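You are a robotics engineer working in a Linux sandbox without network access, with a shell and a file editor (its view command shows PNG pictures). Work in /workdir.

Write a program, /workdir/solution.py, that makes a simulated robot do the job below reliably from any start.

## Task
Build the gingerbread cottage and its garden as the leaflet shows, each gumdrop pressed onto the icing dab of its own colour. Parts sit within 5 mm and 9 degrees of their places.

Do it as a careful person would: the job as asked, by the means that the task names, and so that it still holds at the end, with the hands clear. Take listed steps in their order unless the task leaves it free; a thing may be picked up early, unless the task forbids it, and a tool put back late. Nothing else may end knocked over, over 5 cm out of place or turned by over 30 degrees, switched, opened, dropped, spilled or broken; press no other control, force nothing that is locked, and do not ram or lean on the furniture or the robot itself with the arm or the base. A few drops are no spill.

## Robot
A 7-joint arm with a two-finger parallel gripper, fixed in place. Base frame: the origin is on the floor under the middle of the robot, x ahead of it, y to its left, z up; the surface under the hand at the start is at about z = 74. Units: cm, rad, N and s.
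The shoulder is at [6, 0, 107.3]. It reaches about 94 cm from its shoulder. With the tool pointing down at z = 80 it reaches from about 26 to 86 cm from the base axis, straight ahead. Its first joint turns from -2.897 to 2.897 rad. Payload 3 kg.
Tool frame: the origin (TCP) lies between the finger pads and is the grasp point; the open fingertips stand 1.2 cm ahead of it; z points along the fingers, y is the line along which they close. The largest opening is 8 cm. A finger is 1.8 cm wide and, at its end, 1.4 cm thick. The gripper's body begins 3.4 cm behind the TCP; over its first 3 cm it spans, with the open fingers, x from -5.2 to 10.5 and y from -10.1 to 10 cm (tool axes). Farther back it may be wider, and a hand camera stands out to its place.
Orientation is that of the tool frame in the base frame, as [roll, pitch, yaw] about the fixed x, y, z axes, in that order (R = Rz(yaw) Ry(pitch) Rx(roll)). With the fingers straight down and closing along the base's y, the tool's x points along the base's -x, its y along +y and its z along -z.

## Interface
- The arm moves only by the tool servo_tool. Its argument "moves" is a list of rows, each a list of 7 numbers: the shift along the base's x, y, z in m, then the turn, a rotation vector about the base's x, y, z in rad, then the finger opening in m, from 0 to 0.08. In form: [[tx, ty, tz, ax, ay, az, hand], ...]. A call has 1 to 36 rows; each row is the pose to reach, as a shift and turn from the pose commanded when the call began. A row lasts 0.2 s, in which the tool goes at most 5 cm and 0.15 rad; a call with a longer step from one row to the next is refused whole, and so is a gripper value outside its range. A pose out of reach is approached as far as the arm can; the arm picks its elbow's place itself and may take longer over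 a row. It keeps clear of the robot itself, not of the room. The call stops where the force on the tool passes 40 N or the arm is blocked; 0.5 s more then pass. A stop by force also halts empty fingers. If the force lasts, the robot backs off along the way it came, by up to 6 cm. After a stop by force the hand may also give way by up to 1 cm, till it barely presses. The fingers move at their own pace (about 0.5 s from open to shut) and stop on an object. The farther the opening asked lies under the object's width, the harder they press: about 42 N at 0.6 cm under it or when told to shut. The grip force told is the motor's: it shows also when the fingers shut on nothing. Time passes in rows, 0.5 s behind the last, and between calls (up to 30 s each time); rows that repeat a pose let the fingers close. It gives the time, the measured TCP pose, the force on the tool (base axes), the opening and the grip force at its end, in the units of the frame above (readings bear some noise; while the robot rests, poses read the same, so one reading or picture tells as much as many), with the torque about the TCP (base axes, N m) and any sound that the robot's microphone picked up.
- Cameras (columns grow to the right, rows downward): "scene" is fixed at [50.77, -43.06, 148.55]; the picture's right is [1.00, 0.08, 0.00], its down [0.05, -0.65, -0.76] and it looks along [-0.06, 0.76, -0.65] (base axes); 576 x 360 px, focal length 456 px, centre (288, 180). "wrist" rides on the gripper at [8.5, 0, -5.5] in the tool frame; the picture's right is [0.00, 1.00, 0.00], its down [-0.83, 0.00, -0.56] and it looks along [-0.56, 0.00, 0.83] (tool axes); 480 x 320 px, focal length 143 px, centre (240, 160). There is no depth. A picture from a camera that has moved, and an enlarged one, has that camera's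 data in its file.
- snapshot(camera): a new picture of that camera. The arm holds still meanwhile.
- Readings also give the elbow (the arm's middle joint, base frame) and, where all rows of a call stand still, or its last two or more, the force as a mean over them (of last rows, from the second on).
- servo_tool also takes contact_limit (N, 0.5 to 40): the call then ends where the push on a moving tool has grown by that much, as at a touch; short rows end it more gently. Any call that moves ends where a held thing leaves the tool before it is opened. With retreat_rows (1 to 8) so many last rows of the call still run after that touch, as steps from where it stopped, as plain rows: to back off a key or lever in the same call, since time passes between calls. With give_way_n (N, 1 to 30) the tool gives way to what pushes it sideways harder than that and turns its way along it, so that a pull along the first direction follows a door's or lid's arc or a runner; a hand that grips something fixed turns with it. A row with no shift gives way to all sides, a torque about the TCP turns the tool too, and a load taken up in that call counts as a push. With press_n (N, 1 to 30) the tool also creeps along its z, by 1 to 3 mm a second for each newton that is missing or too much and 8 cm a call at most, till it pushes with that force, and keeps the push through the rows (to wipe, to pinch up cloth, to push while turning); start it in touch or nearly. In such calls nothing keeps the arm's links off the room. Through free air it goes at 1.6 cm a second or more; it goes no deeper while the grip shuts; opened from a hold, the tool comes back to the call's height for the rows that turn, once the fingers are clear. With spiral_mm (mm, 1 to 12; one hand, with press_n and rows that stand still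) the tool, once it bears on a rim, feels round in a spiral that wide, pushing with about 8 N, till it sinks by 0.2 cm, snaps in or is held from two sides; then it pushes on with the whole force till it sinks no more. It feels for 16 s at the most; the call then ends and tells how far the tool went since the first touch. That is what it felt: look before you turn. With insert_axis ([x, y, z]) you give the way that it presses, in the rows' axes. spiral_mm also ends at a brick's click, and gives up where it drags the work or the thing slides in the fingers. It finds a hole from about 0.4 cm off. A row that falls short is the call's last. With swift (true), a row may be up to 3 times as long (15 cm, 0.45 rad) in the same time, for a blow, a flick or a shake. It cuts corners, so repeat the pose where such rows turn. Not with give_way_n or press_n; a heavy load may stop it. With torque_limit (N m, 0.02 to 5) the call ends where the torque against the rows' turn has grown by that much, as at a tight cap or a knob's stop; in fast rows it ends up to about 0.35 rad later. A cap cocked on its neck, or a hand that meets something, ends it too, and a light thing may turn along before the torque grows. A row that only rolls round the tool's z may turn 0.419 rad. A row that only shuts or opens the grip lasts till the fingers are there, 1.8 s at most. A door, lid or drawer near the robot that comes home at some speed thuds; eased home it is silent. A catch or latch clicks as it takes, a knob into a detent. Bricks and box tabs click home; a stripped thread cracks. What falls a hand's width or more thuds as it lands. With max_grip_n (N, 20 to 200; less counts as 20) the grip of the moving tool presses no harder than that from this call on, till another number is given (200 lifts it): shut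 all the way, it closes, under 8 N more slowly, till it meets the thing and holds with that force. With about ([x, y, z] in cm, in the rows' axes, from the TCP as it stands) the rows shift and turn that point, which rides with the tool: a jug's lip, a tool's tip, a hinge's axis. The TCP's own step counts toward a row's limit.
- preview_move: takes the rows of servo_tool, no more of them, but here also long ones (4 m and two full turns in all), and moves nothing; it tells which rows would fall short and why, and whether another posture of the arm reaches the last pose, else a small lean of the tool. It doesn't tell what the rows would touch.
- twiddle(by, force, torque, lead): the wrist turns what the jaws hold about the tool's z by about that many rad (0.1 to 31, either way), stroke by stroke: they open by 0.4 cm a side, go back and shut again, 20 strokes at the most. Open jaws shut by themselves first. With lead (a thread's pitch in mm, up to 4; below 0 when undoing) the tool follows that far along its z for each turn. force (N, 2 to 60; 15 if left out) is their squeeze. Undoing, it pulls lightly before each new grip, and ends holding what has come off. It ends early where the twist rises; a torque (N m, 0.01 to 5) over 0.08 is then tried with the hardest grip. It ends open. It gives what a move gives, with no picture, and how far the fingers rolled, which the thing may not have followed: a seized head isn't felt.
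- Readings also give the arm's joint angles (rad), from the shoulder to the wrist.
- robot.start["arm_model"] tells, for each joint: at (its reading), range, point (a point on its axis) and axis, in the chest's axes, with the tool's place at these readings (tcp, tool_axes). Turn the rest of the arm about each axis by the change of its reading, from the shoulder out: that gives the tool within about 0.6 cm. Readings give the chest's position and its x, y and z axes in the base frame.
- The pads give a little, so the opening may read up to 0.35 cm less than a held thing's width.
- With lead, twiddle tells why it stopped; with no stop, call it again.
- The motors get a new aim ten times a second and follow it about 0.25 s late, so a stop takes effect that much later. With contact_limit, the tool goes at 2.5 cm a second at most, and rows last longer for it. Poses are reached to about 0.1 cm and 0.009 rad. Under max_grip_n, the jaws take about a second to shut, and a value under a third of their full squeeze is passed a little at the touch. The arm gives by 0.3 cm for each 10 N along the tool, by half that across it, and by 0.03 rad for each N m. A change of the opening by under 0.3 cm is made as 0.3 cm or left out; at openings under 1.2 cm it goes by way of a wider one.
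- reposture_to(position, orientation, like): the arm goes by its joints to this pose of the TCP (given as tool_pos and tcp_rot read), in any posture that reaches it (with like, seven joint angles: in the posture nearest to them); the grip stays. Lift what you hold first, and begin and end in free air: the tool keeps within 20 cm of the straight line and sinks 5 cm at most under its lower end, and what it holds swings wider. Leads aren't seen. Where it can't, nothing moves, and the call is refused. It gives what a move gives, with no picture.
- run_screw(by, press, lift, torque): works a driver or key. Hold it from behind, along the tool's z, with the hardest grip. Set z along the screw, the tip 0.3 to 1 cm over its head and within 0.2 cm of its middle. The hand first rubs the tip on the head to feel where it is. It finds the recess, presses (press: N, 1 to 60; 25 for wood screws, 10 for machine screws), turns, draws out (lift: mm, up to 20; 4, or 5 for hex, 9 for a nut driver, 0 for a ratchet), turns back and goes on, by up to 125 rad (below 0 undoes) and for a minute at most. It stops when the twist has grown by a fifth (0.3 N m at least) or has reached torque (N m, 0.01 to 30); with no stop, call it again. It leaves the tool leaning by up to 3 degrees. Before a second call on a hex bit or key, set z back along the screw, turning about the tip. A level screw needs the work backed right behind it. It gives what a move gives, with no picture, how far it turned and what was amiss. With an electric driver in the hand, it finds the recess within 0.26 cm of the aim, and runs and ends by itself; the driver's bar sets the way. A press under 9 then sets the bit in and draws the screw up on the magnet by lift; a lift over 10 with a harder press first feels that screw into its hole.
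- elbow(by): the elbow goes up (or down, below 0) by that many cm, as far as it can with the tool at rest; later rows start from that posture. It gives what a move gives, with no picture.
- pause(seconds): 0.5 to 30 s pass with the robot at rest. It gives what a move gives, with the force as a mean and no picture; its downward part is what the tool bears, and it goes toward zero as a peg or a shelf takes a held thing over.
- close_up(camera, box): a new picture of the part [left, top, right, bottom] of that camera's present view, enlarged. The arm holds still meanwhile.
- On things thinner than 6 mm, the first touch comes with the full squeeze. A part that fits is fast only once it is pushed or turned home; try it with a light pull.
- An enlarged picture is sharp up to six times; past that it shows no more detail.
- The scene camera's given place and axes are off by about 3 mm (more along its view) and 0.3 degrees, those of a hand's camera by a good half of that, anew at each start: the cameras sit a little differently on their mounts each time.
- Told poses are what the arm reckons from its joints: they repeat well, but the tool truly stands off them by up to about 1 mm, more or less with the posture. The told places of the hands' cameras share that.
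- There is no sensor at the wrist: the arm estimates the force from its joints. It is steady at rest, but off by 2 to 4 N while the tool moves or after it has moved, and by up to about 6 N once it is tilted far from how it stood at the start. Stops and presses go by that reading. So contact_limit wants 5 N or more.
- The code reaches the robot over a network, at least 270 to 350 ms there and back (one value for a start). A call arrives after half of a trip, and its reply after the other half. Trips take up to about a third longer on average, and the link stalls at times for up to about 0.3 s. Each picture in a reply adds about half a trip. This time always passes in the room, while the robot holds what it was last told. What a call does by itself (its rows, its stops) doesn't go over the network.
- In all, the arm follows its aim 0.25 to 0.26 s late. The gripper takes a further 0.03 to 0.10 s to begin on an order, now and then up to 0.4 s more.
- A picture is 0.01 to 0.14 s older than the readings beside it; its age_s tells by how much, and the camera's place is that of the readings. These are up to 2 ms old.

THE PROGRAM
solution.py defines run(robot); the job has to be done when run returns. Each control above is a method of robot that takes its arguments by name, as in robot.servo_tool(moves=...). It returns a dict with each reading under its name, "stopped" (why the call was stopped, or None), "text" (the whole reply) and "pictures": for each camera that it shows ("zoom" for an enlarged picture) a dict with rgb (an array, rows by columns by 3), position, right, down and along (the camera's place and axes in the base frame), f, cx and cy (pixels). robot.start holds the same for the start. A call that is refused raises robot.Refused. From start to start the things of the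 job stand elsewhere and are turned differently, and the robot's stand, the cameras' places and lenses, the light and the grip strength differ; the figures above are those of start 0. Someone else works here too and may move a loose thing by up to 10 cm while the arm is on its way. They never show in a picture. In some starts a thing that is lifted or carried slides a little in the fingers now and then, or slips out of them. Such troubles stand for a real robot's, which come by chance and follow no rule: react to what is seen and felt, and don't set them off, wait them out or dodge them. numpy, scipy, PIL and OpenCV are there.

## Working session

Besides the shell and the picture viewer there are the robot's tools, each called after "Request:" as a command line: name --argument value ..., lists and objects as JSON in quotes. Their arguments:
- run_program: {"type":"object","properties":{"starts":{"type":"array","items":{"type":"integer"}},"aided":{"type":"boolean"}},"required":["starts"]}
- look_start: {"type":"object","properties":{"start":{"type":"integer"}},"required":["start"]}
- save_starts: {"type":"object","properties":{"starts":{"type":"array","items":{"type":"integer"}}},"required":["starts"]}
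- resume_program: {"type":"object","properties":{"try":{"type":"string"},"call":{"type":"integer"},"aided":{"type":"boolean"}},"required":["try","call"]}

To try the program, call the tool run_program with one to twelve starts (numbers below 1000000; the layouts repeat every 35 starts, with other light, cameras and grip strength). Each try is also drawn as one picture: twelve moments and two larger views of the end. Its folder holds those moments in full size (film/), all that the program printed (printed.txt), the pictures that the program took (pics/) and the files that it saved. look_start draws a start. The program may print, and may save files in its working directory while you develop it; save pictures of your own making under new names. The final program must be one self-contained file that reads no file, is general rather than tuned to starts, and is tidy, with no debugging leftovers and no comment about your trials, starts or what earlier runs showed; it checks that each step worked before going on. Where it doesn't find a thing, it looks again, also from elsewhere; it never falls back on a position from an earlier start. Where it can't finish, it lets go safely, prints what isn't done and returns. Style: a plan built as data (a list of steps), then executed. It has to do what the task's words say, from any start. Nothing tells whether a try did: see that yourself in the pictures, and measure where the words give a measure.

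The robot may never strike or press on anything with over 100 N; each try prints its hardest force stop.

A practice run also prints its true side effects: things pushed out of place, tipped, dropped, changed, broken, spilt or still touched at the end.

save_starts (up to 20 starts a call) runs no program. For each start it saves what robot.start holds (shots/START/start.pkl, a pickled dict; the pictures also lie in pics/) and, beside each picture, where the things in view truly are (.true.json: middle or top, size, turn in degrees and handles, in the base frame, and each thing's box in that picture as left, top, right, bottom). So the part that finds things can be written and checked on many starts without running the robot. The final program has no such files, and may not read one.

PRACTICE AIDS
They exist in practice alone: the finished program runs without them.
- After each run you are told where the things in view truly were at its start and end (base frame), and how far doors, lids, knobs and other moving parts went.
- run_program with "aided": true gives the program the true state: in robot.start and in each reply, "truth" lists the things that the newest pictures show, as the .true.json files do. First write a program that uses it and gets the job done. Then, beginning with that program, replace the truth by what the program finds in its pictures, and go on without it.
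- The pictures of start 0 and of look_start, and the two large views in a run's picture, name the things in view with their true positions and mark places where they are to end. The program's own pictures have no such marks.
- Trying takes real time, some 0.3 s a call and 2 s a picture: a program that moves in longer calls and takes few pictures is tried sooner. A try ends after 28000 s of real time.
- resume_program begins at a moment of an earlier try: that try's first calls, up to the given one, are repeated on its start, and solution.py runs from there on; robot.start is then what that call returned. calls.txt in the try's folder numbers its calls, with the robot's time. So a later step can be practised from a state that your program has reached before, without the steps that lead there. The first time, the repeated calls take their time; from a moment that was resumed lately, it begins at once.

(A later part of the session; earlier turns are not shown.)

View /workdir/pics/m.png

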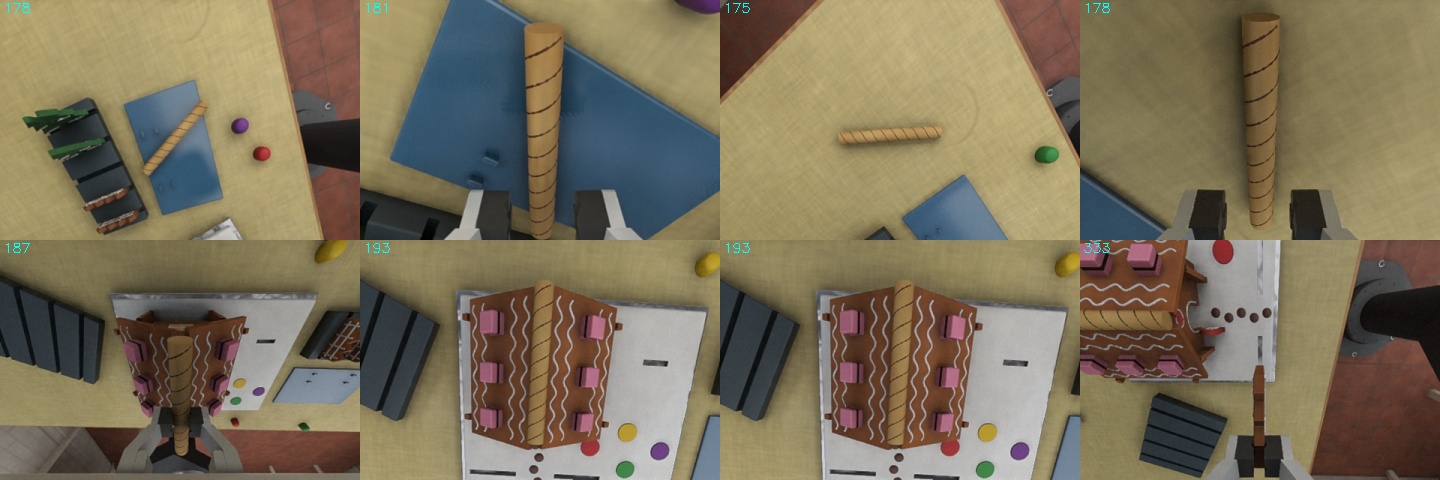

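```bash
cd /workdir; wc -l src/*.py; cat mk.sh; cat src/a_core.py src/b_shapes.py
```

```text
  220 src/a_core.py
  177 src/b_shapes.py
  264 src/c_view.py
  259 src/d_scene.py
   89 src/e_plan.py
  310 src/f_build.py
 1319 total
#!/bin/sh
cd /workdir; cat src/*.py dev/main.py $1 > solution.py; python3 -m py_compile solution.py && python3 -m pyflakes solution.py 2>/dev/null; true
import itertools
from collections import namedtuple

import cv2
import numpy as np
from scipy import ndimage
from scipy.spatial.transform import Rotation

TABLE = 74.0
UP = np.array([0.0, 0.0, 1.0])


class Trouble(Exception):
    """Something didn't go as it should."""


# ------------------------------------------------------------------ poses (4 x 4, cm)

def pose(at=(0, 0, 0), turn=(0, 0, 0)):
    T = np.eye(4)
    T[:3, :3] = cv2.Rodrigues(np.array(turn, float))[0]
    T[:3, 3] = at
    return T


def shift(x=0.0, y=0.0, z=0.0):
    return pose((x, y, z))


def rot(x=0.0, y=0.0, z=0.0):
    return pose(turn=(x, y, z))


def inv(T):
    U = np.eye(4)
    U[:3, :3] = T[:3, :3].T
    U[:3, 3] = -T[:3, :3].T @ T[:3, 3]
    return U


def apply(T, points):
    return np.asarray(points, float) @ T[:3, :3].T + T[:3, 3]


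def rotvec(T):
    return Rotation.from_matrix(T[:3, :3]).as_rotvec()


def yaw_of(T):
    return np.arctan2(T[1, 0], T[0, 0])


def wrap(angle):
    return (angle + np.pi) % (2 * np.pi) - np.pi


def unit(v):
    return v / np.maximum(np.linalg.norm(v, axis=-1, keepdims=True), 1e-9)


def lean(tool):
    """How far the fingers point away from straight down."""
    return np.arctan2(np.hypot(*tool[:2, 2]), -tool[2, 2])


def hand_down(heading, tilt=0.0):
    """Fingers down, the camera looking along heading; tilt swings the fingers that way."""
    return rot(z=heading) @ rot(y=np.pi - tilt)


# ------------------------------------------------------------------ the arm

class Arm:
    """Kinematics and motion. Keeps the commanded pose, from which the rows count."""

    def __init__(self, robot):
        self.robot = robot
        start, model = robot.start, robot.start["arm_model"]
        chest = shift(*start["chest position"])
        chest[:3, :3] = np.array(start["chest axes"]).T
        self.points = apply(chest, model["point"])
        self.axes = unit(np.array(model["axis"]) @ chest[:3, :3].T)
        self.zero = np.array(model["at"])
        self.limits = np.array(model["range"])
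        self.shoulder = self.points[0]
        self.read(start)
        self.home = self.tool.copy()
        self.aim = self.tool.copy()
        self.opening = 8.0
        self.heard = ""
        self.trust = 0.0

    def read(self, reply):
        self.reply = reply
        self.tool = shift(*reply["tool_pos"])
        self.tool[:3, :3] = Rotation.from_euler("xyz", reply["tcp_rot"]).as_matrix()
        self.joints = np.array(reply["joint angles"])
        self.force = np.array(reply["contact_force"])
        self.gap, self.grip_force = reply["finger_gap"], reply["finger_force"]

    def rebase(self, seen):
        """Brings the commanded pose in line with the finer pose that comes with a picture."""
        position = self.trust * self.aim[:3, 3] + (1 - self.trust) * seen[:3, 3]
        self.aim = seen.copy()
        self.aim[:3, 3] = position
        self.trust = 0.4

    def azimuth(self, point):
        return np.arctan2(point[1] - self.shoulder[1], point[0] - self.shoulder[0])

    def radius(self, point):
        return np.hypot(*(point[:2] - self.shoulder[:2]))

    def polar(self, azimuth, radius, z):
        return np.array([*(self.shoulder[:2] + radius * np.array([np.cos(azimuth), np.sin(azimuth)])), z])

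    def forward(self, q):
        """The tool's pose, the joints' points and their axes at the angles q."""
        T, points, axes = np.eye(4), [], []
        for point, axis, angle in zip(self.points, self.axes, q - self.zero):
            points.append(apply(T, point))
            axes.append(T[:3, :3] @ axis)
            step = pose(turn=axis * angle)
            step[:3, 3] = point - step[:3, :3] @ point
            T = T @ step
        return T @ self.home, np.array(points), np.array(axes)

    def solve(self, T):
        """Elbow-up joint angles for the pose T, or None if it isn't within easy reach."""
        azimuth = self.azimuth(T[:3, 3])
        middle = self.limits[6].mean()
        roll = middle + wrap(azimuth - np.arctan2(-T[0, 1], T[1, 1]) - middle)
        q = np.array([azimuth, 0.5, 0.0, 1.6, 0.0, 1.0, roll])
        low, high = self.limits[:, 0] + 0.12, self.limits[:, 1] - 0.12
        low[3] = 0.65
        for _ in range(40):
            now, points, axes = self.forward(q)
            error = np.r_[T[:3, 3] - now[:3, 3], 30 * rotvec(T @ inv(now))]
            if np.abs(error).max() < 0.05:
                q[6] = middle + wrap(q[6] - middle)
                return q if low[6] < q[6] < high[6] else None
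            J = np.c_[np.cross(axes, now[:3, 3] - points), 30 * axes].T
            step = J.T @ np.linalg.solve(J @ J.T + 2 * np.eye(6), error)
            q += step * min(1, 0.5 / np.abs(step).max())
            q[:6] = np.clip(q[:6], low[:6], high[:6])
        return None

    def line(self, start, end, step=4.0, swing=0.13):
        """Poses along the straight way from start to end."""
        way, turn = end[:3, 3] - start[:3, 3], rotvec(end @ inv(start))
        count = int(max(1, np.ceil(np.linalg.norm(way) / step), np.ceil(np.linalg.norm(turn) / swing)))
        poses = []
        for share in np.arange(1, count + 1) / count:
            T = pose(turn=turn * share) @ start
            T[:3, 3] = start[:3, 3] + way * share
            poses.append(T)
        return poses

    def arc(self, start, end, joints, inward):
        """Poses round the shoulder from start to end, rolling the way that leads to the joint angles."""
        (a, lean_a, heading_a), (b, lean_b, heading_b) = (self.stance(T) for T in (start, end))
        b[0] = a[0] + wrap(b[0] - a[0])
        likely = b[0] - a[0] - (0 if joints is None else joints[6] - self.joints[6])
        spin = likely + wrap(heading_b - heading_a - likely)
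        length = np.linalg.norm((b - a) * [max(a[1], b[1]), 1, 1]) + 3 * inward
        turning = abs(spin) + np.linalg.norm(lean_b - lean_a) + abs(b[0] - a[0] - spin) * max(lean(start), lean(end))
        count = int(np.ceil(max(length / 3.6, turning / 0.125)))
        poses = []
        for share in [*(np.arange(count) + 0.5) / max(count, 1), 1]:
            azimuth, radius, z = a + (b - a) * share
            tip = rot(z=azimuth)[:3, :3] @ (lean_a + (lean_b - lean_a) * share)
            at = self.polar(azimuth, radius - inward * np.sin(np.pi * share), z)
            poses.append(pose(at, tip) @ hand_down(heading_a + spin * share))
        return poses

    def stance(self, T):
        """A pose as its azimuth, radius and height, the turn that tips it (in axes that turn with the azimuth), its heading."""
        tip = unit(np.cross(-UP, T[:3, 2])) * lean(T)
        azimuth = self.azimuth(T[:3, 3])
        return (np.array([azimuth, self.radius(T[:3, 3]), T[2, 3]]), rot(z=-azimuth)[:3, :3] @ tip,
                yaw_of(pose(turn=-tip) @ T) + np.pi)

    def follow(self, poses, **options):
        """Sends the poses as rows. Returns why the arm stopped, or None."""
        poses = list(poses)
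        while poses:
            rows = []
            while poses and len(rows) < 36:
                turn = rotvec(poses[0] @ inv(self.aim))
                if rows and np.linalg.norm(turn) > 2.9:
                    break
                last = poses.pop(0)
                rows.append([*(last[:3, 3] - self.aim[:3, 3]) / 100, *turn, self.opening / 100])
            self.read(self.robot.servo_tool(moves=[[float(v) for v in row] for row in rows], **options))
            self.heard += "".join(line for line in self.reply["text"].splitlines() if "heard" in line)
            astray = np.linalg.norm(self.tool[:3, 3] - last[:3, 3]) > 1.0
            if self.reply["stopped"] or astray:
                self.aim, self.trust = self.tool.copy(), 0.0
                return self.reply["stopped"] or "fell short"
            if np.abs(last - self.aim).max() > 2:
                self.trust = 0.0
            self.aim = last
        return None

    def move(self, *ends, step=4.0, **options):
        poses = [self.aim]
        for end in ends:
            poses += self.line(poses[-1], end, step)
        return self.follow(poses[1:], **options)

    def raise_elbow(self):
        """Brings back an elbow that has wandered off sideways."""
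        if abs(self.joints[2]) > 0.6:
            self.read(self.robot.elbow(by=30))
            self.aim, self.trust = self.tool.copy(), 0.0

    def jaws(self, opening):
        self.opening = opening
        self.follow([self.aim])
        return self.gap


# ------------------------------------------------------------------ shapes

class Prism:
    """An outline in the x-y plane of `frame`, drawn out along its z from low to high."""

    def __init__(self, colour, outline, low, high, frame=np.eye(4)):
        outline = np.array(outline, float)
        ahead = np.roll(outline, -1, 0)
        if (outline[:, 0] * ahead[:, 1] - outline[:, 1] * ahead[:, 0]).sum() < 0:
            outline = outline[::-1]
        self.colour, self.outline, self.low, self.high, self.frame = colour, outline, low, high, frame
        self.sides = np.roll(outline, -1, 0) - outline
        self.rings = apply(frame, [[[x, y, z] for x, y in outline] for z in (low, high)])

    def placed(self, T):
        return Prism(self.colour, self.outline, self.low, self.high, T @ self.frame)

    def edges(self, pitch):
        """Points along the edges, each with the edge's direction and its two faces' normals."""
        normals = unit(np.c_[self.sides[:, 1], -self.sides[:, 0], np.zeros(len(self.sides))]) @ self.frame[:3, :3].T
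        axis, rows = self.frame[:3, 2], []
        for k, normal in enumerate(normals):
            (a, b), (c, d) = self.rings[:, k], self.rings[:, (k + 1) % len(normals)]
            for start, end, other in ((a, c, -axis), (b, d, axis), (a, b, normals[k - 1])):
                length = np.linalg.norm(end - start)
                if length > 0.22:
                    count = max(1, round(length / pitch))
                    for share in (np.arange(count) + 1) / (count + 1):
                        rows.append([start + share * (end - start), (end - start) / length, normal, other])
        return np.reshape(rows, (-1, 4, 3))

    def cloud(self, pitch=0.7):
        """Points over both ends and the edges, for clearances."""
        low, high = self.outline.min(0), self.outline.max(0)
        grid = np.mgrid[low[0] + 0.2:high[0]:1.5 * pitch, low[1] + 0.2:high[1]:1.5 * pitch].reshape(2, -1).T
        grid = grid[self.contains(grid)]
        ends = [apply(self.frame, np.c_[grid, np.full(len(grid), z)]) for z in (self.low, self.high)]
        return np.concatenate([*self.rings, self.edges(pitch)[:, 0], *ends])

    def crossings(self, a, b):
        way, to = (b - a)[:, None], self.outline[None] - a[:, None]
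        det = way[..., 0] * self.sides[:, 1] - way[..., 1] * self.sides[:, 0] + 1e-12
        t = (to[..., 0] * self.sides[:, 1] - to[..., 1] * self.sides[:, 0]) / det
        s = (to[..., 0] * way[..., 1] - to[..., 1] * way[..., 0]) / det
        return ((t >= 0) & (t < 1) & (s >= 0) & (s < 1)).sum(1)

    def contains(self, points):
        return self.crossings(points, points + [313.7, 171.3]) % 2 == 1

    def hides(self, eye, points):
        """Which of the points can't be seen from eye because of this prism."""
        back = inv(self.frame)
        eye, way = apply(back, eye), apply(back, points) - apply(back, eye)
        ends = (np.array([[self.low], [self.high]]) - eye[2]) / (way[:, 2] + 1e-12)
        near, far = np.maximum(ends.min(0), 0), np.minimum(ends.max(0), 1)
        a, b = (eye[:2] + way[:, :2] * np.clip(t, 0, 1)[:, None] for t in (near, far))
        return (near < far) & ((self.crossings(a, b) > 0) | self.contains(a))


class Shape:
    """Prisms, the first one lowest, and marks: points on edges that show in a picture."""

    def __init__(self, prisms, marks=None, pitch=0.3):
        self.prisms = prisms
        marks = marks or [(prism.colour, prism.edges(pitch)) for prism in prisms]
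        self.marks = np.concatenate([rows for _, rows in marks])
        self.colours = np.concatenate([[colour] * len(rows) for colour, rows in marks])
        self.cloud = np.concatenate([prism.cloud() for prism in prisms])
        self.low, self.high = self.cloud.min(0), self.cloud.max(0)
        self.middle = (self.low + self.high) / 2

    def placed(self, T):
        return [prism.placed(T) for prism in self.prisms]


def rectangle(x0, x1, y0, y1):
    return [(x0, y0), (x1, y0), (x1, y1), (x0, y1)]


def block(colour, x0, x1, y0, y1, z0, z1):
    return Prism(colour, rectangle(x0, x1, y0, y1), z0, z1)


def circle(radius, x=0.0, y=0.0, count=16):
    angles = np.arange(count) * 2 * np.pi / count
    return np.c_[x + radius * np.cos(angles), y + radius * np.sin(angles)]


def plate(colour, half):
    """An upright biscuit, given by the right half of its outline, with its foot's middle at the origin."""
    outline = half + [(-x, z) for x, z in half[::-1] if x]
    return Shape([Prism(colour, outline, -0.3, 0.3, rot(x=np.pi / 2))], pitch=0.2)


def notch(x, mouth, floor):
    lip = mouth + np.sign(floor - mouth) * 0.28
    return [(x - 0.53, mouth), (x - 0.34, lip), (x - 0.34, floor), (x + 0.34, floor), (x + 0.34, lip), (x + 0.53, mouth)]


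def gumdrop(colour):
    """A stack of discs; its marks lie on the smooth skin, with normals a little to either side."""
    profile = np.array([(1.02, 0), (1.01, 0.4), (1.0, 0.8), (0.98, 1.25), (0.88, 1.54), (0.7, 1.78), (0.37, 1.92), (0, 1.95)])
    discs = [Prism(colour, circle(r1), z0, z1) for (_, z0), (r1, z1) in zip(profile[:-2], profile[1:])]
    rows = []
    for k, (radius, z) in enumerate(profile[:-1]):
        below = np.array([0, -1.0]) if k == 0 else unit((profile[k] - profile[k - 1])[::-1] * [1, -1])
        above = unit((profile[k + 1] - profile[k])[::-1] * [1, -1])
        for angle in np.arange(32) * np.pi / 16:
            turn, side = rot(z=angle)[:3, :3], np.pi / 32
            rows.append(np.array([[radius, 0, z], [0, 1, 0], [below[0], 0, below[1]], [above[0], 0, above[1]]]) @ turn.T)
            middle, along = (profile[k] + profile[k + 1]) / 2, unit(profile[k + 1] - profile[k])
            rows.append(np.array([[middle[0], 0, middle[1]], [along[0], 0, along[1]],
                                  [above[0], -side, above[1]], [above[0], side, above[1]]]) @ turn.T)
    return Shape(discs, [(colour, np.array(rows))])


def rim(prism, pitch, side):
    """Marks round the prism's top that count as an outline from anywhere above; side is -1 round a hole."""
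    rows = prism.edges(pitch)
    rows = rows[rows[:, 3, 2] > 0.5]
    rows[:, 2] = 0.01 * side * rows[:, 2] - UP
    return rows


def board():
    """The cake board, with the middle of its iced top at the origin."""
    slots = [block("dark", x - a, x + a, y - b, y + b, -0.01, 0) for x, y, a, b in SLOTS]
    dabs = [Prism(colour, circle(1.21, x, y, 24), 0, 0.2) for colour, (x, y) in DABS.items()]
    marks = [("white", rim(slot, 0.3, -1)) for slot in slots] + [(dab.colour, dab.edges(0.4)) for dab in dabs]
    marks.append(("foil", rim(block("foil", -14.48, 14.48, -11.98, 11.98, -1.21, -1.2), 1.2, 1)))
    return Shape([block("white", -14, 14, -11.5, 11.5, -2, -0.01)] + slots + dabs, marks)


SLOTS = [(-8.7, 3.5, 0.33, 6.46), (-0.3, 3.5, 0.33, 6.46), (-6.1, -3.4, 0.33, 1.26),
         (9.0, 5.5, 1.46, 0.33), (-10.0, -9.5, 3.06, 0.33), (1.2, -9.5, 3.06, 0.33)]
DABS = {"red": (2.5, -5.2), "yellow": (7.0, -3.0), "green": (7.5, -8.0), "purple": (11.6, -5.2)}
GABLE = notch(4.2, 0, 3.1) + [(5.8, 0), (5.8, 2.8), (6.67, 3.35), (7.78, 4.62), (7.22, 5.1), (6.56, 4.48), (0.2, 9.8)]
BOUGHS = [(1.4, 1.2), (3.2, 1.2), (1.8, 3.4), (2.6, 3.4), (1.35, 5.4), (1.9, 5.4)]
SHAPES = {
    "board": board(),
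    "wall": plate("biscuit", [(6.4, 0), (6.4, 6.9)] + notch(4.8, 6.9, 3.9)[::-1]),
    "window gable": plate("biscuit", GABLE),
    "doorway gable": plate("biscuit", [(0, 4.3), (0.92, 3.92), (1.3, 3.0), (1.3, 0)] + GABLE),
    "door": plate("red", [(1.2, 0), (1.2, 3.9), (1.11, 4.36), (0.85, 4.75), (0.46, 5.01), (0, 5.1)]),
    "forked tree": plate("fir", [(1.4, 0)] + [(x, z + 1) for x, z in BOUGHS] + [(0.95, 8)] + notch(0, 8, 4.4)[:2:-1]),
    "pointed tree": plate("fir", notch(0, 0, 3.6)[3:] + [(1.4, 0)] + BOUGHS + [(0, 8.6)]),
    "fence": plate("biscuit", [(3, 0), (3, 3.4), (2.25, 4.2), (1.5, 3.4), (0.75, 4.2), (0, 3.4)]),
    "roof": Shape([block("biscuit", -4.15, 4.15, -6.4, 6.4, 0, 0.6)]
                  + [block("pink", -0.83, 0.83, y - 0.83, y + 0.83, 0.6, 2.0) for y in (-4, 0, 4)]),
    "wafer": Shape([Prism("wafer", circle(0.7), -6, 6, shift(z=0.7) @ rot(y=np.pi / 2))]),
    "big rack": Shape([block("dark", -6.45, 6.45, -8.0, 8.0, 0, 2.0)]),
    "small rack": Shape([block("dark", -3.7, 3.7, -8.9, 8.9, 0, 2.0)]),
    "leaflet": Shape([Prism("paper", rectangle(-21, 21, 0, 29.7), -0.3, 0, rot(x=1.09))], pitch=1.0),
    **{colour + " gumdrop": gumdrop(colour) for colour in DABS},
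}
RACKS = {
    "big rack": [("wall", -5.7), ("wall", -1.9), ("window gable", 1.9), ("doorway gable", 5.7)],
    "small rack": [("forked tree", -7.2), ("pointed tree", -3.6), ("door", 0), ("fence", 3.6), ("fence", 7.2)],
}


def hand_boxes(gap):
    """The hand as boxes (x0, x1, y0, y1, z0, z1) in the tool's frame: fingers first."""
    finger = [(0.9, 0, 1.4, -0.7, 1.2), (1.0, 0.7, 1.8, -1.3, -0.7), (1.0, 1.0, 2.2, -1.9, -1.3), (1.1, 1.1, 2.6, -3.4, -1.9)]
    boxes = [(-x, x, *sorted((side * (gap / 2 + a), side * (gap / 2 + b))), z0, z1)
             for x, a, b, z0, z1 in finger for side in (-1, 1)]
    return np.array(boxes + [(-2.0, 2.0, -10.1, 10.1, -6.0, -3.4), (-3.0, 3.0, -10.3, 10.3, -11, -6.0),
                             (-5.3, -2.0, -2.5, 2.5, -7.0, -3.4), (6.8, 10.7, -1.6, 1.6, -9.5, -4.6),
                             (2.0, 7.0, -1.0, 1.0, -9.5, -6.5), (-6.0, 6.0, -6.0, 6.0, -28, -10.5)])


def pads(gap):
    """The two dark finger pads in the tool's frame."""
    outline = [(-0.9, -0.6), (0.9, -0.6), (0.9, 0.88), (0.58, 1.2), (-0.58, 1.2), (-0.9, 0.88)]
    return Shape([Prism("dark", outline, low, low + 0.95, rot(x=np.pi / 2)) for low in (gap / 2, -gap / 2 - 0.95)], pitch=0.15)
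```

```bash
cd /workdir; cat src/c_view.py
```

```text
# ------------------------------------------------------------------ pictures

# log(red / green), log(blue / green), their spread, least and most brightness, all against the board's white
COLOURS = {
    "table": (0.07, -0.34, 0.06, 0.3, 2), "tray": (-0.42, 0.24, 0.2, 0.2, 2), "white": (0, 0, 0.06, 0.55, 2),
    "paper": (0.02, -0.09, 0.06, 0.45, 2), "dark": (-0.09, 0.05, 0.14, 0, 0.38), "biscuit": (0.48, -0.47, 0.11, 0.12, 2),
    "pink": (0.45, 0.19, 0.11, 0.3, 2), "wafer": (0.24, -0.5, 0.06, 0.3, 2), "fir": (-0.5, -0.48, 0.15, 0.08, 2),
    "red": (1.1, 0.0, 0.25, 0.2, 2), "yellow": (0.18, -1.25, 0.25, 0.3, 2), "green": (-0.75, -0.64, 0.2, 0.2, 2),
    "purple": (0.53, 0.68, 0.2, 0.15, 2), "foil": (0, 0.04, 0.06, 0.3, 2),
}
MOUNT = shift(8.5, 0, -5.56) @ rot(y=-0.597) @ rot(z=np.pi / 2)


def strangeness(rgb, colour):
    """How many spreads the white-balanced pixels lie from the colour."""
    red, blue, spread, least, most = COLOURS[colour]
    logs = np.log(rgb + 0.01)
    bright = rgb.max(-1)
    hue = np.hypot(logs[..., 0] - logs[..., 1] - red, (logs[..., 2] - logs[..., 1] - blue) / 1.3) / spread
    return np.hypot(hue, np.maximum(np.maximum(least - bright, bright - most), 0) / 0.06)


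def likeness(rgb, colour):
    return 1 / (1 + (strangeness(rgb, colour) / 1.7) ** 4)


class View:
    """One picture of the wrist camera, white-balanced, with the camera's corrected pose."""

    def __init__(self, picture, white, amend, gap):
        self.told = shift(*picture["position"])
        axes = np.array([picture[key] for key in ("right", "down", "along")]).T
        self.told[:3, :3] = Rotation.from_matrix(axes).as_matrix()
        self.f, self.centre = picture["f"], np.array([picture["cx"], picture["cy"]]) - 0.5
        self.rgb = (np.asarray(picture["rgb"]) / white).astype(np.float32)
        self.T = self.told @ amend
        self.tool = self.told @ inv(MOUNT)
        boxes = hand_boxes(gap)[:9] + [-0.15, 0.15, -0.05, 0.05, -0.1, 0.15]
        self.hand = [block("white", *box).placed(self.tool) for box in boxes]

    @property
    def eye(self):
        return self.T[:3, 3]

    def project(self, points):
        local = apply(inv(self.T), points)
        return self.centre + self.f * local[..., :2] / np.maximum(local[..., 2:], 0.05)

    def sample(self, pixels):
        pixels = pixels.astype(np.float32)
        return cv2.remap(self.rgb, pixels[..., 0], pixels[..., 1], cv2.INTER_LINEAR, borderValue=(1, 0, 1))

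    def shows(self, points, blockers=(), border=5):
        pixels = self.project(points)
        seen = ((pixels > border) & (pixels < np.array(self.rgb.shape[1::-1]) - border)).all(1)
        for prism in [*blockers, *self.hand]:
            seen[seen] = ~prism.hides(self.eye, points[seen])
        return seen

    def top_view(self, centre, half, scale):
        """The level plane through centre as this picture shows it: rows along y, columns along x."""
        steps = (np.arange(2 * half + 1) - half) / scale
        return self.sample(self.project(centre + np.dstack([*np.meshgrid(steps, steps), np.zeros((len(steps),) * 2)])))


def stencil(prisms, eye, centre, half, scale):
    """Which prism, counted from 1, the top view round centre would show at each pixel."""
    labels = np.zeros((2 * half + 1,) * 2, np.uint8)
    floor = prisms[0].rings[..., 2].max()
    for label, prism in enumerate(prisms, 1):
        rings = prism.rings.copy()
        if label > 1:
            rings[..., 2] = np.maximum(rings[..., 2], floor)
        flat = eye + (rings - eye) * ((centre[2] - eye[2]) / np.minimum(rings[..., 2:] - eye[2], -1))
        low, high = np.round(((flat - centre)[..., :2] * scale + half) * 16).astype(np.int32)
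        for polygon in (low, high, *np.stack([low, high, np.roll(high, -1, 0), np.roll(low, -1, 0)], 1)):
            cv2.fillPoly(labels, [polygon], label, shift=4)
    return labels


def match(view, prisms, near, radius, yaws, scale, taken):
    """The best score, and its pose, of the prisms' coloured silhouette over places round near and the yaws."""
    corners = np.concatenate([prism.rings.reshape(-1, 3) for prism in prisms])
    centre = near + UP * prisms[0].rings[..., 2].max()
    slant = np.linalg.norm((view.eye - near)[:2]) / (view.eye[2] - near[2])
    size = 1.25 * np.linalg.norm(corners[:, :2], axis=1).max() + np.ptp(corners[:, 2]) * min(slant, 1.5) + 1.5
    half, span = int(size * scale), int(np.ceil(radius * scale))
    top = view.top_view(centre, half + span, scale)
    colours = np.array([""] + [prism.colour for prism in prisms])
    maps = {colour: likeness(top, colour) for colour in set(colours[1:])}
    ground = np.maximum(likeness(top, "table"), likeness(top, "tray")) - maps[colours[1]]
    steps = (np.arange(2 * span + 1) - span) / scale
    places = near[:2] + np.dstack(np.meshgrid(steps, steps))
    barred = np.zeros(places.shape[:2], bool)
    for T, extent in taken:
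        barred |= (np.abs((places - T[:2, 3]) @ rot(z=yaw_of(T))[:2, :2]) < extent).all(2)
    best = (-1.0, shift(*near))
    for yaw in yaws:
        labels = stencil([prism.placed(shift(*near) @ rot(z=yaw)) for prism in prisms], view.eye, centre, half, scale)
        away = cv2.distanceTransform((labels == 0).astype(np.uint8), cv2.DIST_L2, 3)
        ring = ((away > 0) & (away <= max(0.7 * scale, 2))).astype(np.float32)
        masks = {colour: (colours[labels] == colour).astype(np.float32) for colour in maps}
        weights = {colour: mask.sum() ** 0.3 for colour, mask in masks.items() if mask.any()}
        body = sum(cv2.matchTemplate(maps[colour], masks[colour] * (weight / masks[colour].sum()), cv2.TM_CCORR)
                   for colour, weight in weights.items()) / sum(weights.values())
        scores = body * (1 + cv2.matchTemplate(ground, ring / ring.sum(), cv2.TM_CCORR)) / 2
        scores[barred] = -1
        where = np.unravel_index(scores.argmax(), scores.shape)
        if scores[where] > best[0]:
            best = (float(scores[where]), shift(*places[where], near[2]) @ rot(z=yaw))
    return best


def search(view, prisms, near, radius, yaws, scale, taken=()):
    """Looks for a thing that stands within radius of near, but not in the `taken` rectangles (pose, half size)."""
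    score, T = match(view, prisms, near, radius, yaws, scale, taken)
    if np.linalg.norm(T[:3, 3] - near) > 3:
        score, T = match(view, prisms, T[:3, 3], 4, yaws, scale, taken)
    fine = yaw_of(T) + np.arange(-3, 4) * 0.035 if len(yaws) > 1 else yaws
    return match(view, prisms, T[:3, 3], 1.2, fine, 2 * scale, taken)


def trace(view, shape, T, reach, blockers):
    """For the marks in view: their points, their normals in the picture and up to three edges found along those."""
    points, along, first, second = (shape.marks @ T[:3, :3].T).transpose(1, 0, 2)
    points = points + T[:3, 3]
    sight = unit(view.eye - points)
    facing = np.sort([(first * sight).sum(1), (second * sight).sum(1)], 0)
    outline = facing[0] <= 0
    crease = (facing[0] > 0.2) & ((first * second).sum(1) < 0.6)
    keep = (facing[1] > 0) & (outline | crease) & (np.abs((along * sight).sum(1)) < 0.995)
    outward = unit(first + second)
    keep[keep] = view.shows((points + 0.1 * outward + 0.05 * sight)[keep], [*shape.placed(T), *blockers])
    for prism in blockers:
        alike = keep & outline & (shape.colours == prism.colour)
        if alike.any():
            keep[alike] = ~prism.hides(view.eye, (points + 0.06 * outward - 25 * sight)[alike])
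    if not keep.any():
        return None
    points, along, outward, outline, colours = (a[keep] for a in (points, along, outward, outline, shape.colours))
    pixels = view.project(points)
    tangent = unit(view.project(points + 0.01 * along) - pixels)
    normal = tangent[:, ::-1] * [1, -1]
    normal *= np.sign(((view.project(points + 0.01 * outward) - pixels) * normal).sum(1))[:, None]
    zoom = view.f / apply(inv(view.T), points)[:, 2]
    limit = np.clip(reach * zoom, 2.0, 45)
    steps = np.arange(-np.ceil(limit.max()) - 4, np.ceil(limit.max()) + 4.1, 0.5)
    lines = pixels[:, None] + steps[:, None] * normal[:, None]
    profile = sum(view.sample(lines + side * tangent[:, None]) for side in (-1.2, 0, 1.2)) / 3
    smooth = ndimage.gaussian_filter1d(profile, 1.5, axis=1)
    slope = np.linalg.norm(ndimage.gaussian_filter1d(profile, 1.8, axis=1, order=1), axis=2)
    strange = np.zeros_like(slope)
    for colour in set(colours):
        strange[colours == colour] = strangeness(smooth[colours == colour], colour)
    light = smooth.mean(2)
    inside, outside = np.roll(strange, 5, 1), np.roll(strange, -5, 1)
    drop = np.where((colours == "white")[:, None], (np.roll(light, 4, 1) - np.roll(light, -4, 1)) * 25, outside - inside)
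    suits = np.where(outline[:, None], np.clip(drop / 2, 0, 1), 0.5 * (outside < 2.2)) * (inside < 2.6)
    peak = (slope > np.roll(slope, 1, 1)) & (slope >= np.roll(slope, -1, 1)) & (np.abs(steps) <= limit[:, None])
    merit = peak * suits * np.clip(slope / 0.03 - 0.2, 0, 1) ** 0.5 * (1 + np.minimum(slope, 0.1) * 5) / 1.5
    rows, picks = np.arange(len(points))[:, None], np.clip(np.argsort(-merit, 1)[:, :3], 1, len(steps) - 2)
    a, b, c = (slope[rows, picks + k] for k in (-1, 0, 1))
    offsets = steps[picks] + 0.5 * np.clip(0.5 * (a - c) / (a - 2 * b + c - 1e-9), -1, 1)
    return dict(points=shape.marks[keep, 0], normal=normal, zoom=zoom, noise=np.hypot(0.35, 0.015 * zoom), outline=outline,
                merit=merit[rows, picks], found=(pixels * normal).sum(1)[:, None] + offsets)


def misfit(view, sighting, T, tolerance, swell=0.0):
    """Each mark's distance from the likeliest edge, in units of its noise, and the weight that it earns."""
    noise = sighting["noise"][:, None]
    expected = (view.project(apply(T, sighting["points"])) * sighting["normal"]).sum(1)[:, None]
    gaps = expected + swell * noise * sighting["outline"][:, None] - sighting["found"]
    weights = sighting["merit"] / (1 + (gaps / np.hypot(1.5 * noise, tolerance * sighting["zoom"][:, None])) ** 2) ** 2
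    rows, picks = np.arange(len(gaps)), weights.argmax(1)
    return (gaps / noise)[rows, picks], weights[rows, picks]


def adjust(views, shape, place, slack, reach, blockers=()):
    """Fits numbers, expected within slack of zero, so that the shape's edges meet those in the pictures.

    place(numbers, view) gives the shape's pose for a view. Blur may swell the outline a little in each picture.
    Returns the numbers and the share of the outline that was found.
    """
    count = len(slack)
    slack = np.r_[slack, np.ones(len(views))]
    numbers = np.zeros(len(slack))
    for scope in (reach, reach / 2, min(reach / 4, 0.1)):
        sightings = [(k, view, trace(view, shape, place(numbers[:count], view), scope, blockers))
                     for k, view in enumerate(views, count)]
        sightings = [entry for entry in sightings if entry[2]]
        for tolerance in scope * np.array([0.8, 0.5, 0.3, 0.15, 0.1]):
            normal, pull = np.eye(len(slack)), -numbers / slack
            for k, view, sighting in sightings:
                gaps, weights = misfit(view, sighting, place(numbers[:count], view), tolerance, numbers[k])
                tries = numbers[:count] + 1e-3 * np.r_[np.zeros((1, count)), np.diag(slack[:count])]
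                pixels = np.array([view.project(apply(place(row, view), sighting["points"])) for row in tries])
                slopes = np.zeros((len(gaps), len(slack)))
                slopes[:, :count] = (((pixels[1:] - pixels[0]) * sighting["normal"]).sum(2) * 1e3 / sighting["noise"]).T
                slopes[:, k] = sighting["outline"]
                weights = weights * min(1, 40 / len(gaps)) / (1 + (tolerance / 0.06) ** 2)
                normal += slopes.T @ (slopes * weights[:, None])
                pull -= slopes.T @ (gaps * weights)
            numbers = numbers + slack * np.linalg.solve(normal, pull)
    hits = []
    for k, view, sighting in sightings:
        gaps, weights = misfit(view, sighting, place(numbers[:count], view), 0.03, numbers[k])
        hits += list(((np.abs(gaps) < 3.5) & (weights > 0.01))[sighting["outline"]])
    return numbers[:count], sum(hits) / max(len(hits), 12)


def fit(views, shape, T, slack, reach, blockers=()):
    """The shape's pose near T; slack is how far it may be shifted along and turned about its own axes."""
    numbers, share = adjust(views, shape, lambda x, view: T @ pose(x[:3], x[3:]), slack, reach, blockers)
    return T @ pose(numbers[:3], numbers[3:]), share


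def slide(view, shape, hold, blockers):
    """How far a held part has slid out along the fingers, going by the ends of its outline."""
    slides = np.arange(-0.1, 1.0, 0.025)
    sighting = trace(view, shape, view.tool @ shift(z=0.35) @ hold, 0.7, blockers)
    if sighting is None:
        return 0.0
    expected = np.array([(view.project(apply(view.tool @ shift(z=z) @ hold, sighting["points"])) * sighting["normal"]).sum(1)
                         for z in slides])
    rate = np.abs(expected[-1] - expected[0]) / np.ptp(slides) + 1e-6
    gaps = (expected[..., None] - sighting["found"]) / rate[:, None]
    votes = (sighting["merit"] / (1 + (gaps / 0.08) ** 2) ** 2).max(2)
    scores = votes[:, sighting["outline"] & (rate > 0.3 * sighting["zoom"])].sum(1)
    return slides[scores.argmax()] if scores.max() > scores[np.abs(slides) < 0.13].max() + 0.9 else 0.0


class Camera:
    """The wrist camera. Every picture also tells the arm where its commanded pose really lies."""

    def __init__(self, arm):
        self.arm = arm
        self.white = np.array([200.0, 200.0, 195.0])
        self.amend = np.eye(4)
        self.lens = View(arm.robot.start["pictures"]["wrist"], self.white, self.amend, arm.gap)

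    def shoot(self, points):
        """A picture that is enlarged to just hold the points."""
        size = np.array(self.lens.rgb.shape[1::-1], float)
        self.lens.T = self.arm.aim @ MOUNT
        pixels = np.clip(self.lens.project(points), 0, size)
        half = size * np.clip(1.12 * (np.ptp(pixels, axis=0) / size).max(), 1 / 6, 1) / 2
        middle = np.clip((pixels.min(0) + pixels.max(0)) / 2, half, size - half)
        reply = self.arm.robot.close_up(camera="wrist", box=[float(v) for v in (*middle - half, *middle + half)])
        view = View(reply["pictures"]["zoom"], self.white, self.amend, self.arm.gap)
        self.arm.rebase(view.tool)
        return view

    def calibrate(self):
        """Finds how the camera sits on its mount from where it sees the finger pads."""
        gap = self.arm.jaws(3.0)
        view = self.shoot(apply(self.arm.aim, 1.2 * pads(gap).cloud))
        view.hand = view.hand[2:]
        numbers, share = adjust([view], pads(gap), lambda x, _: view.told @ inv(pose(x[:3], x[3:])) @ inv(MOUNT),
                                [0.15] * 3 + [0.002] * 3, 0.4)
        if share > 0.5:
            self.amend = pose(numbers[:3], numbers[3:])
        return share > 0.5
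```

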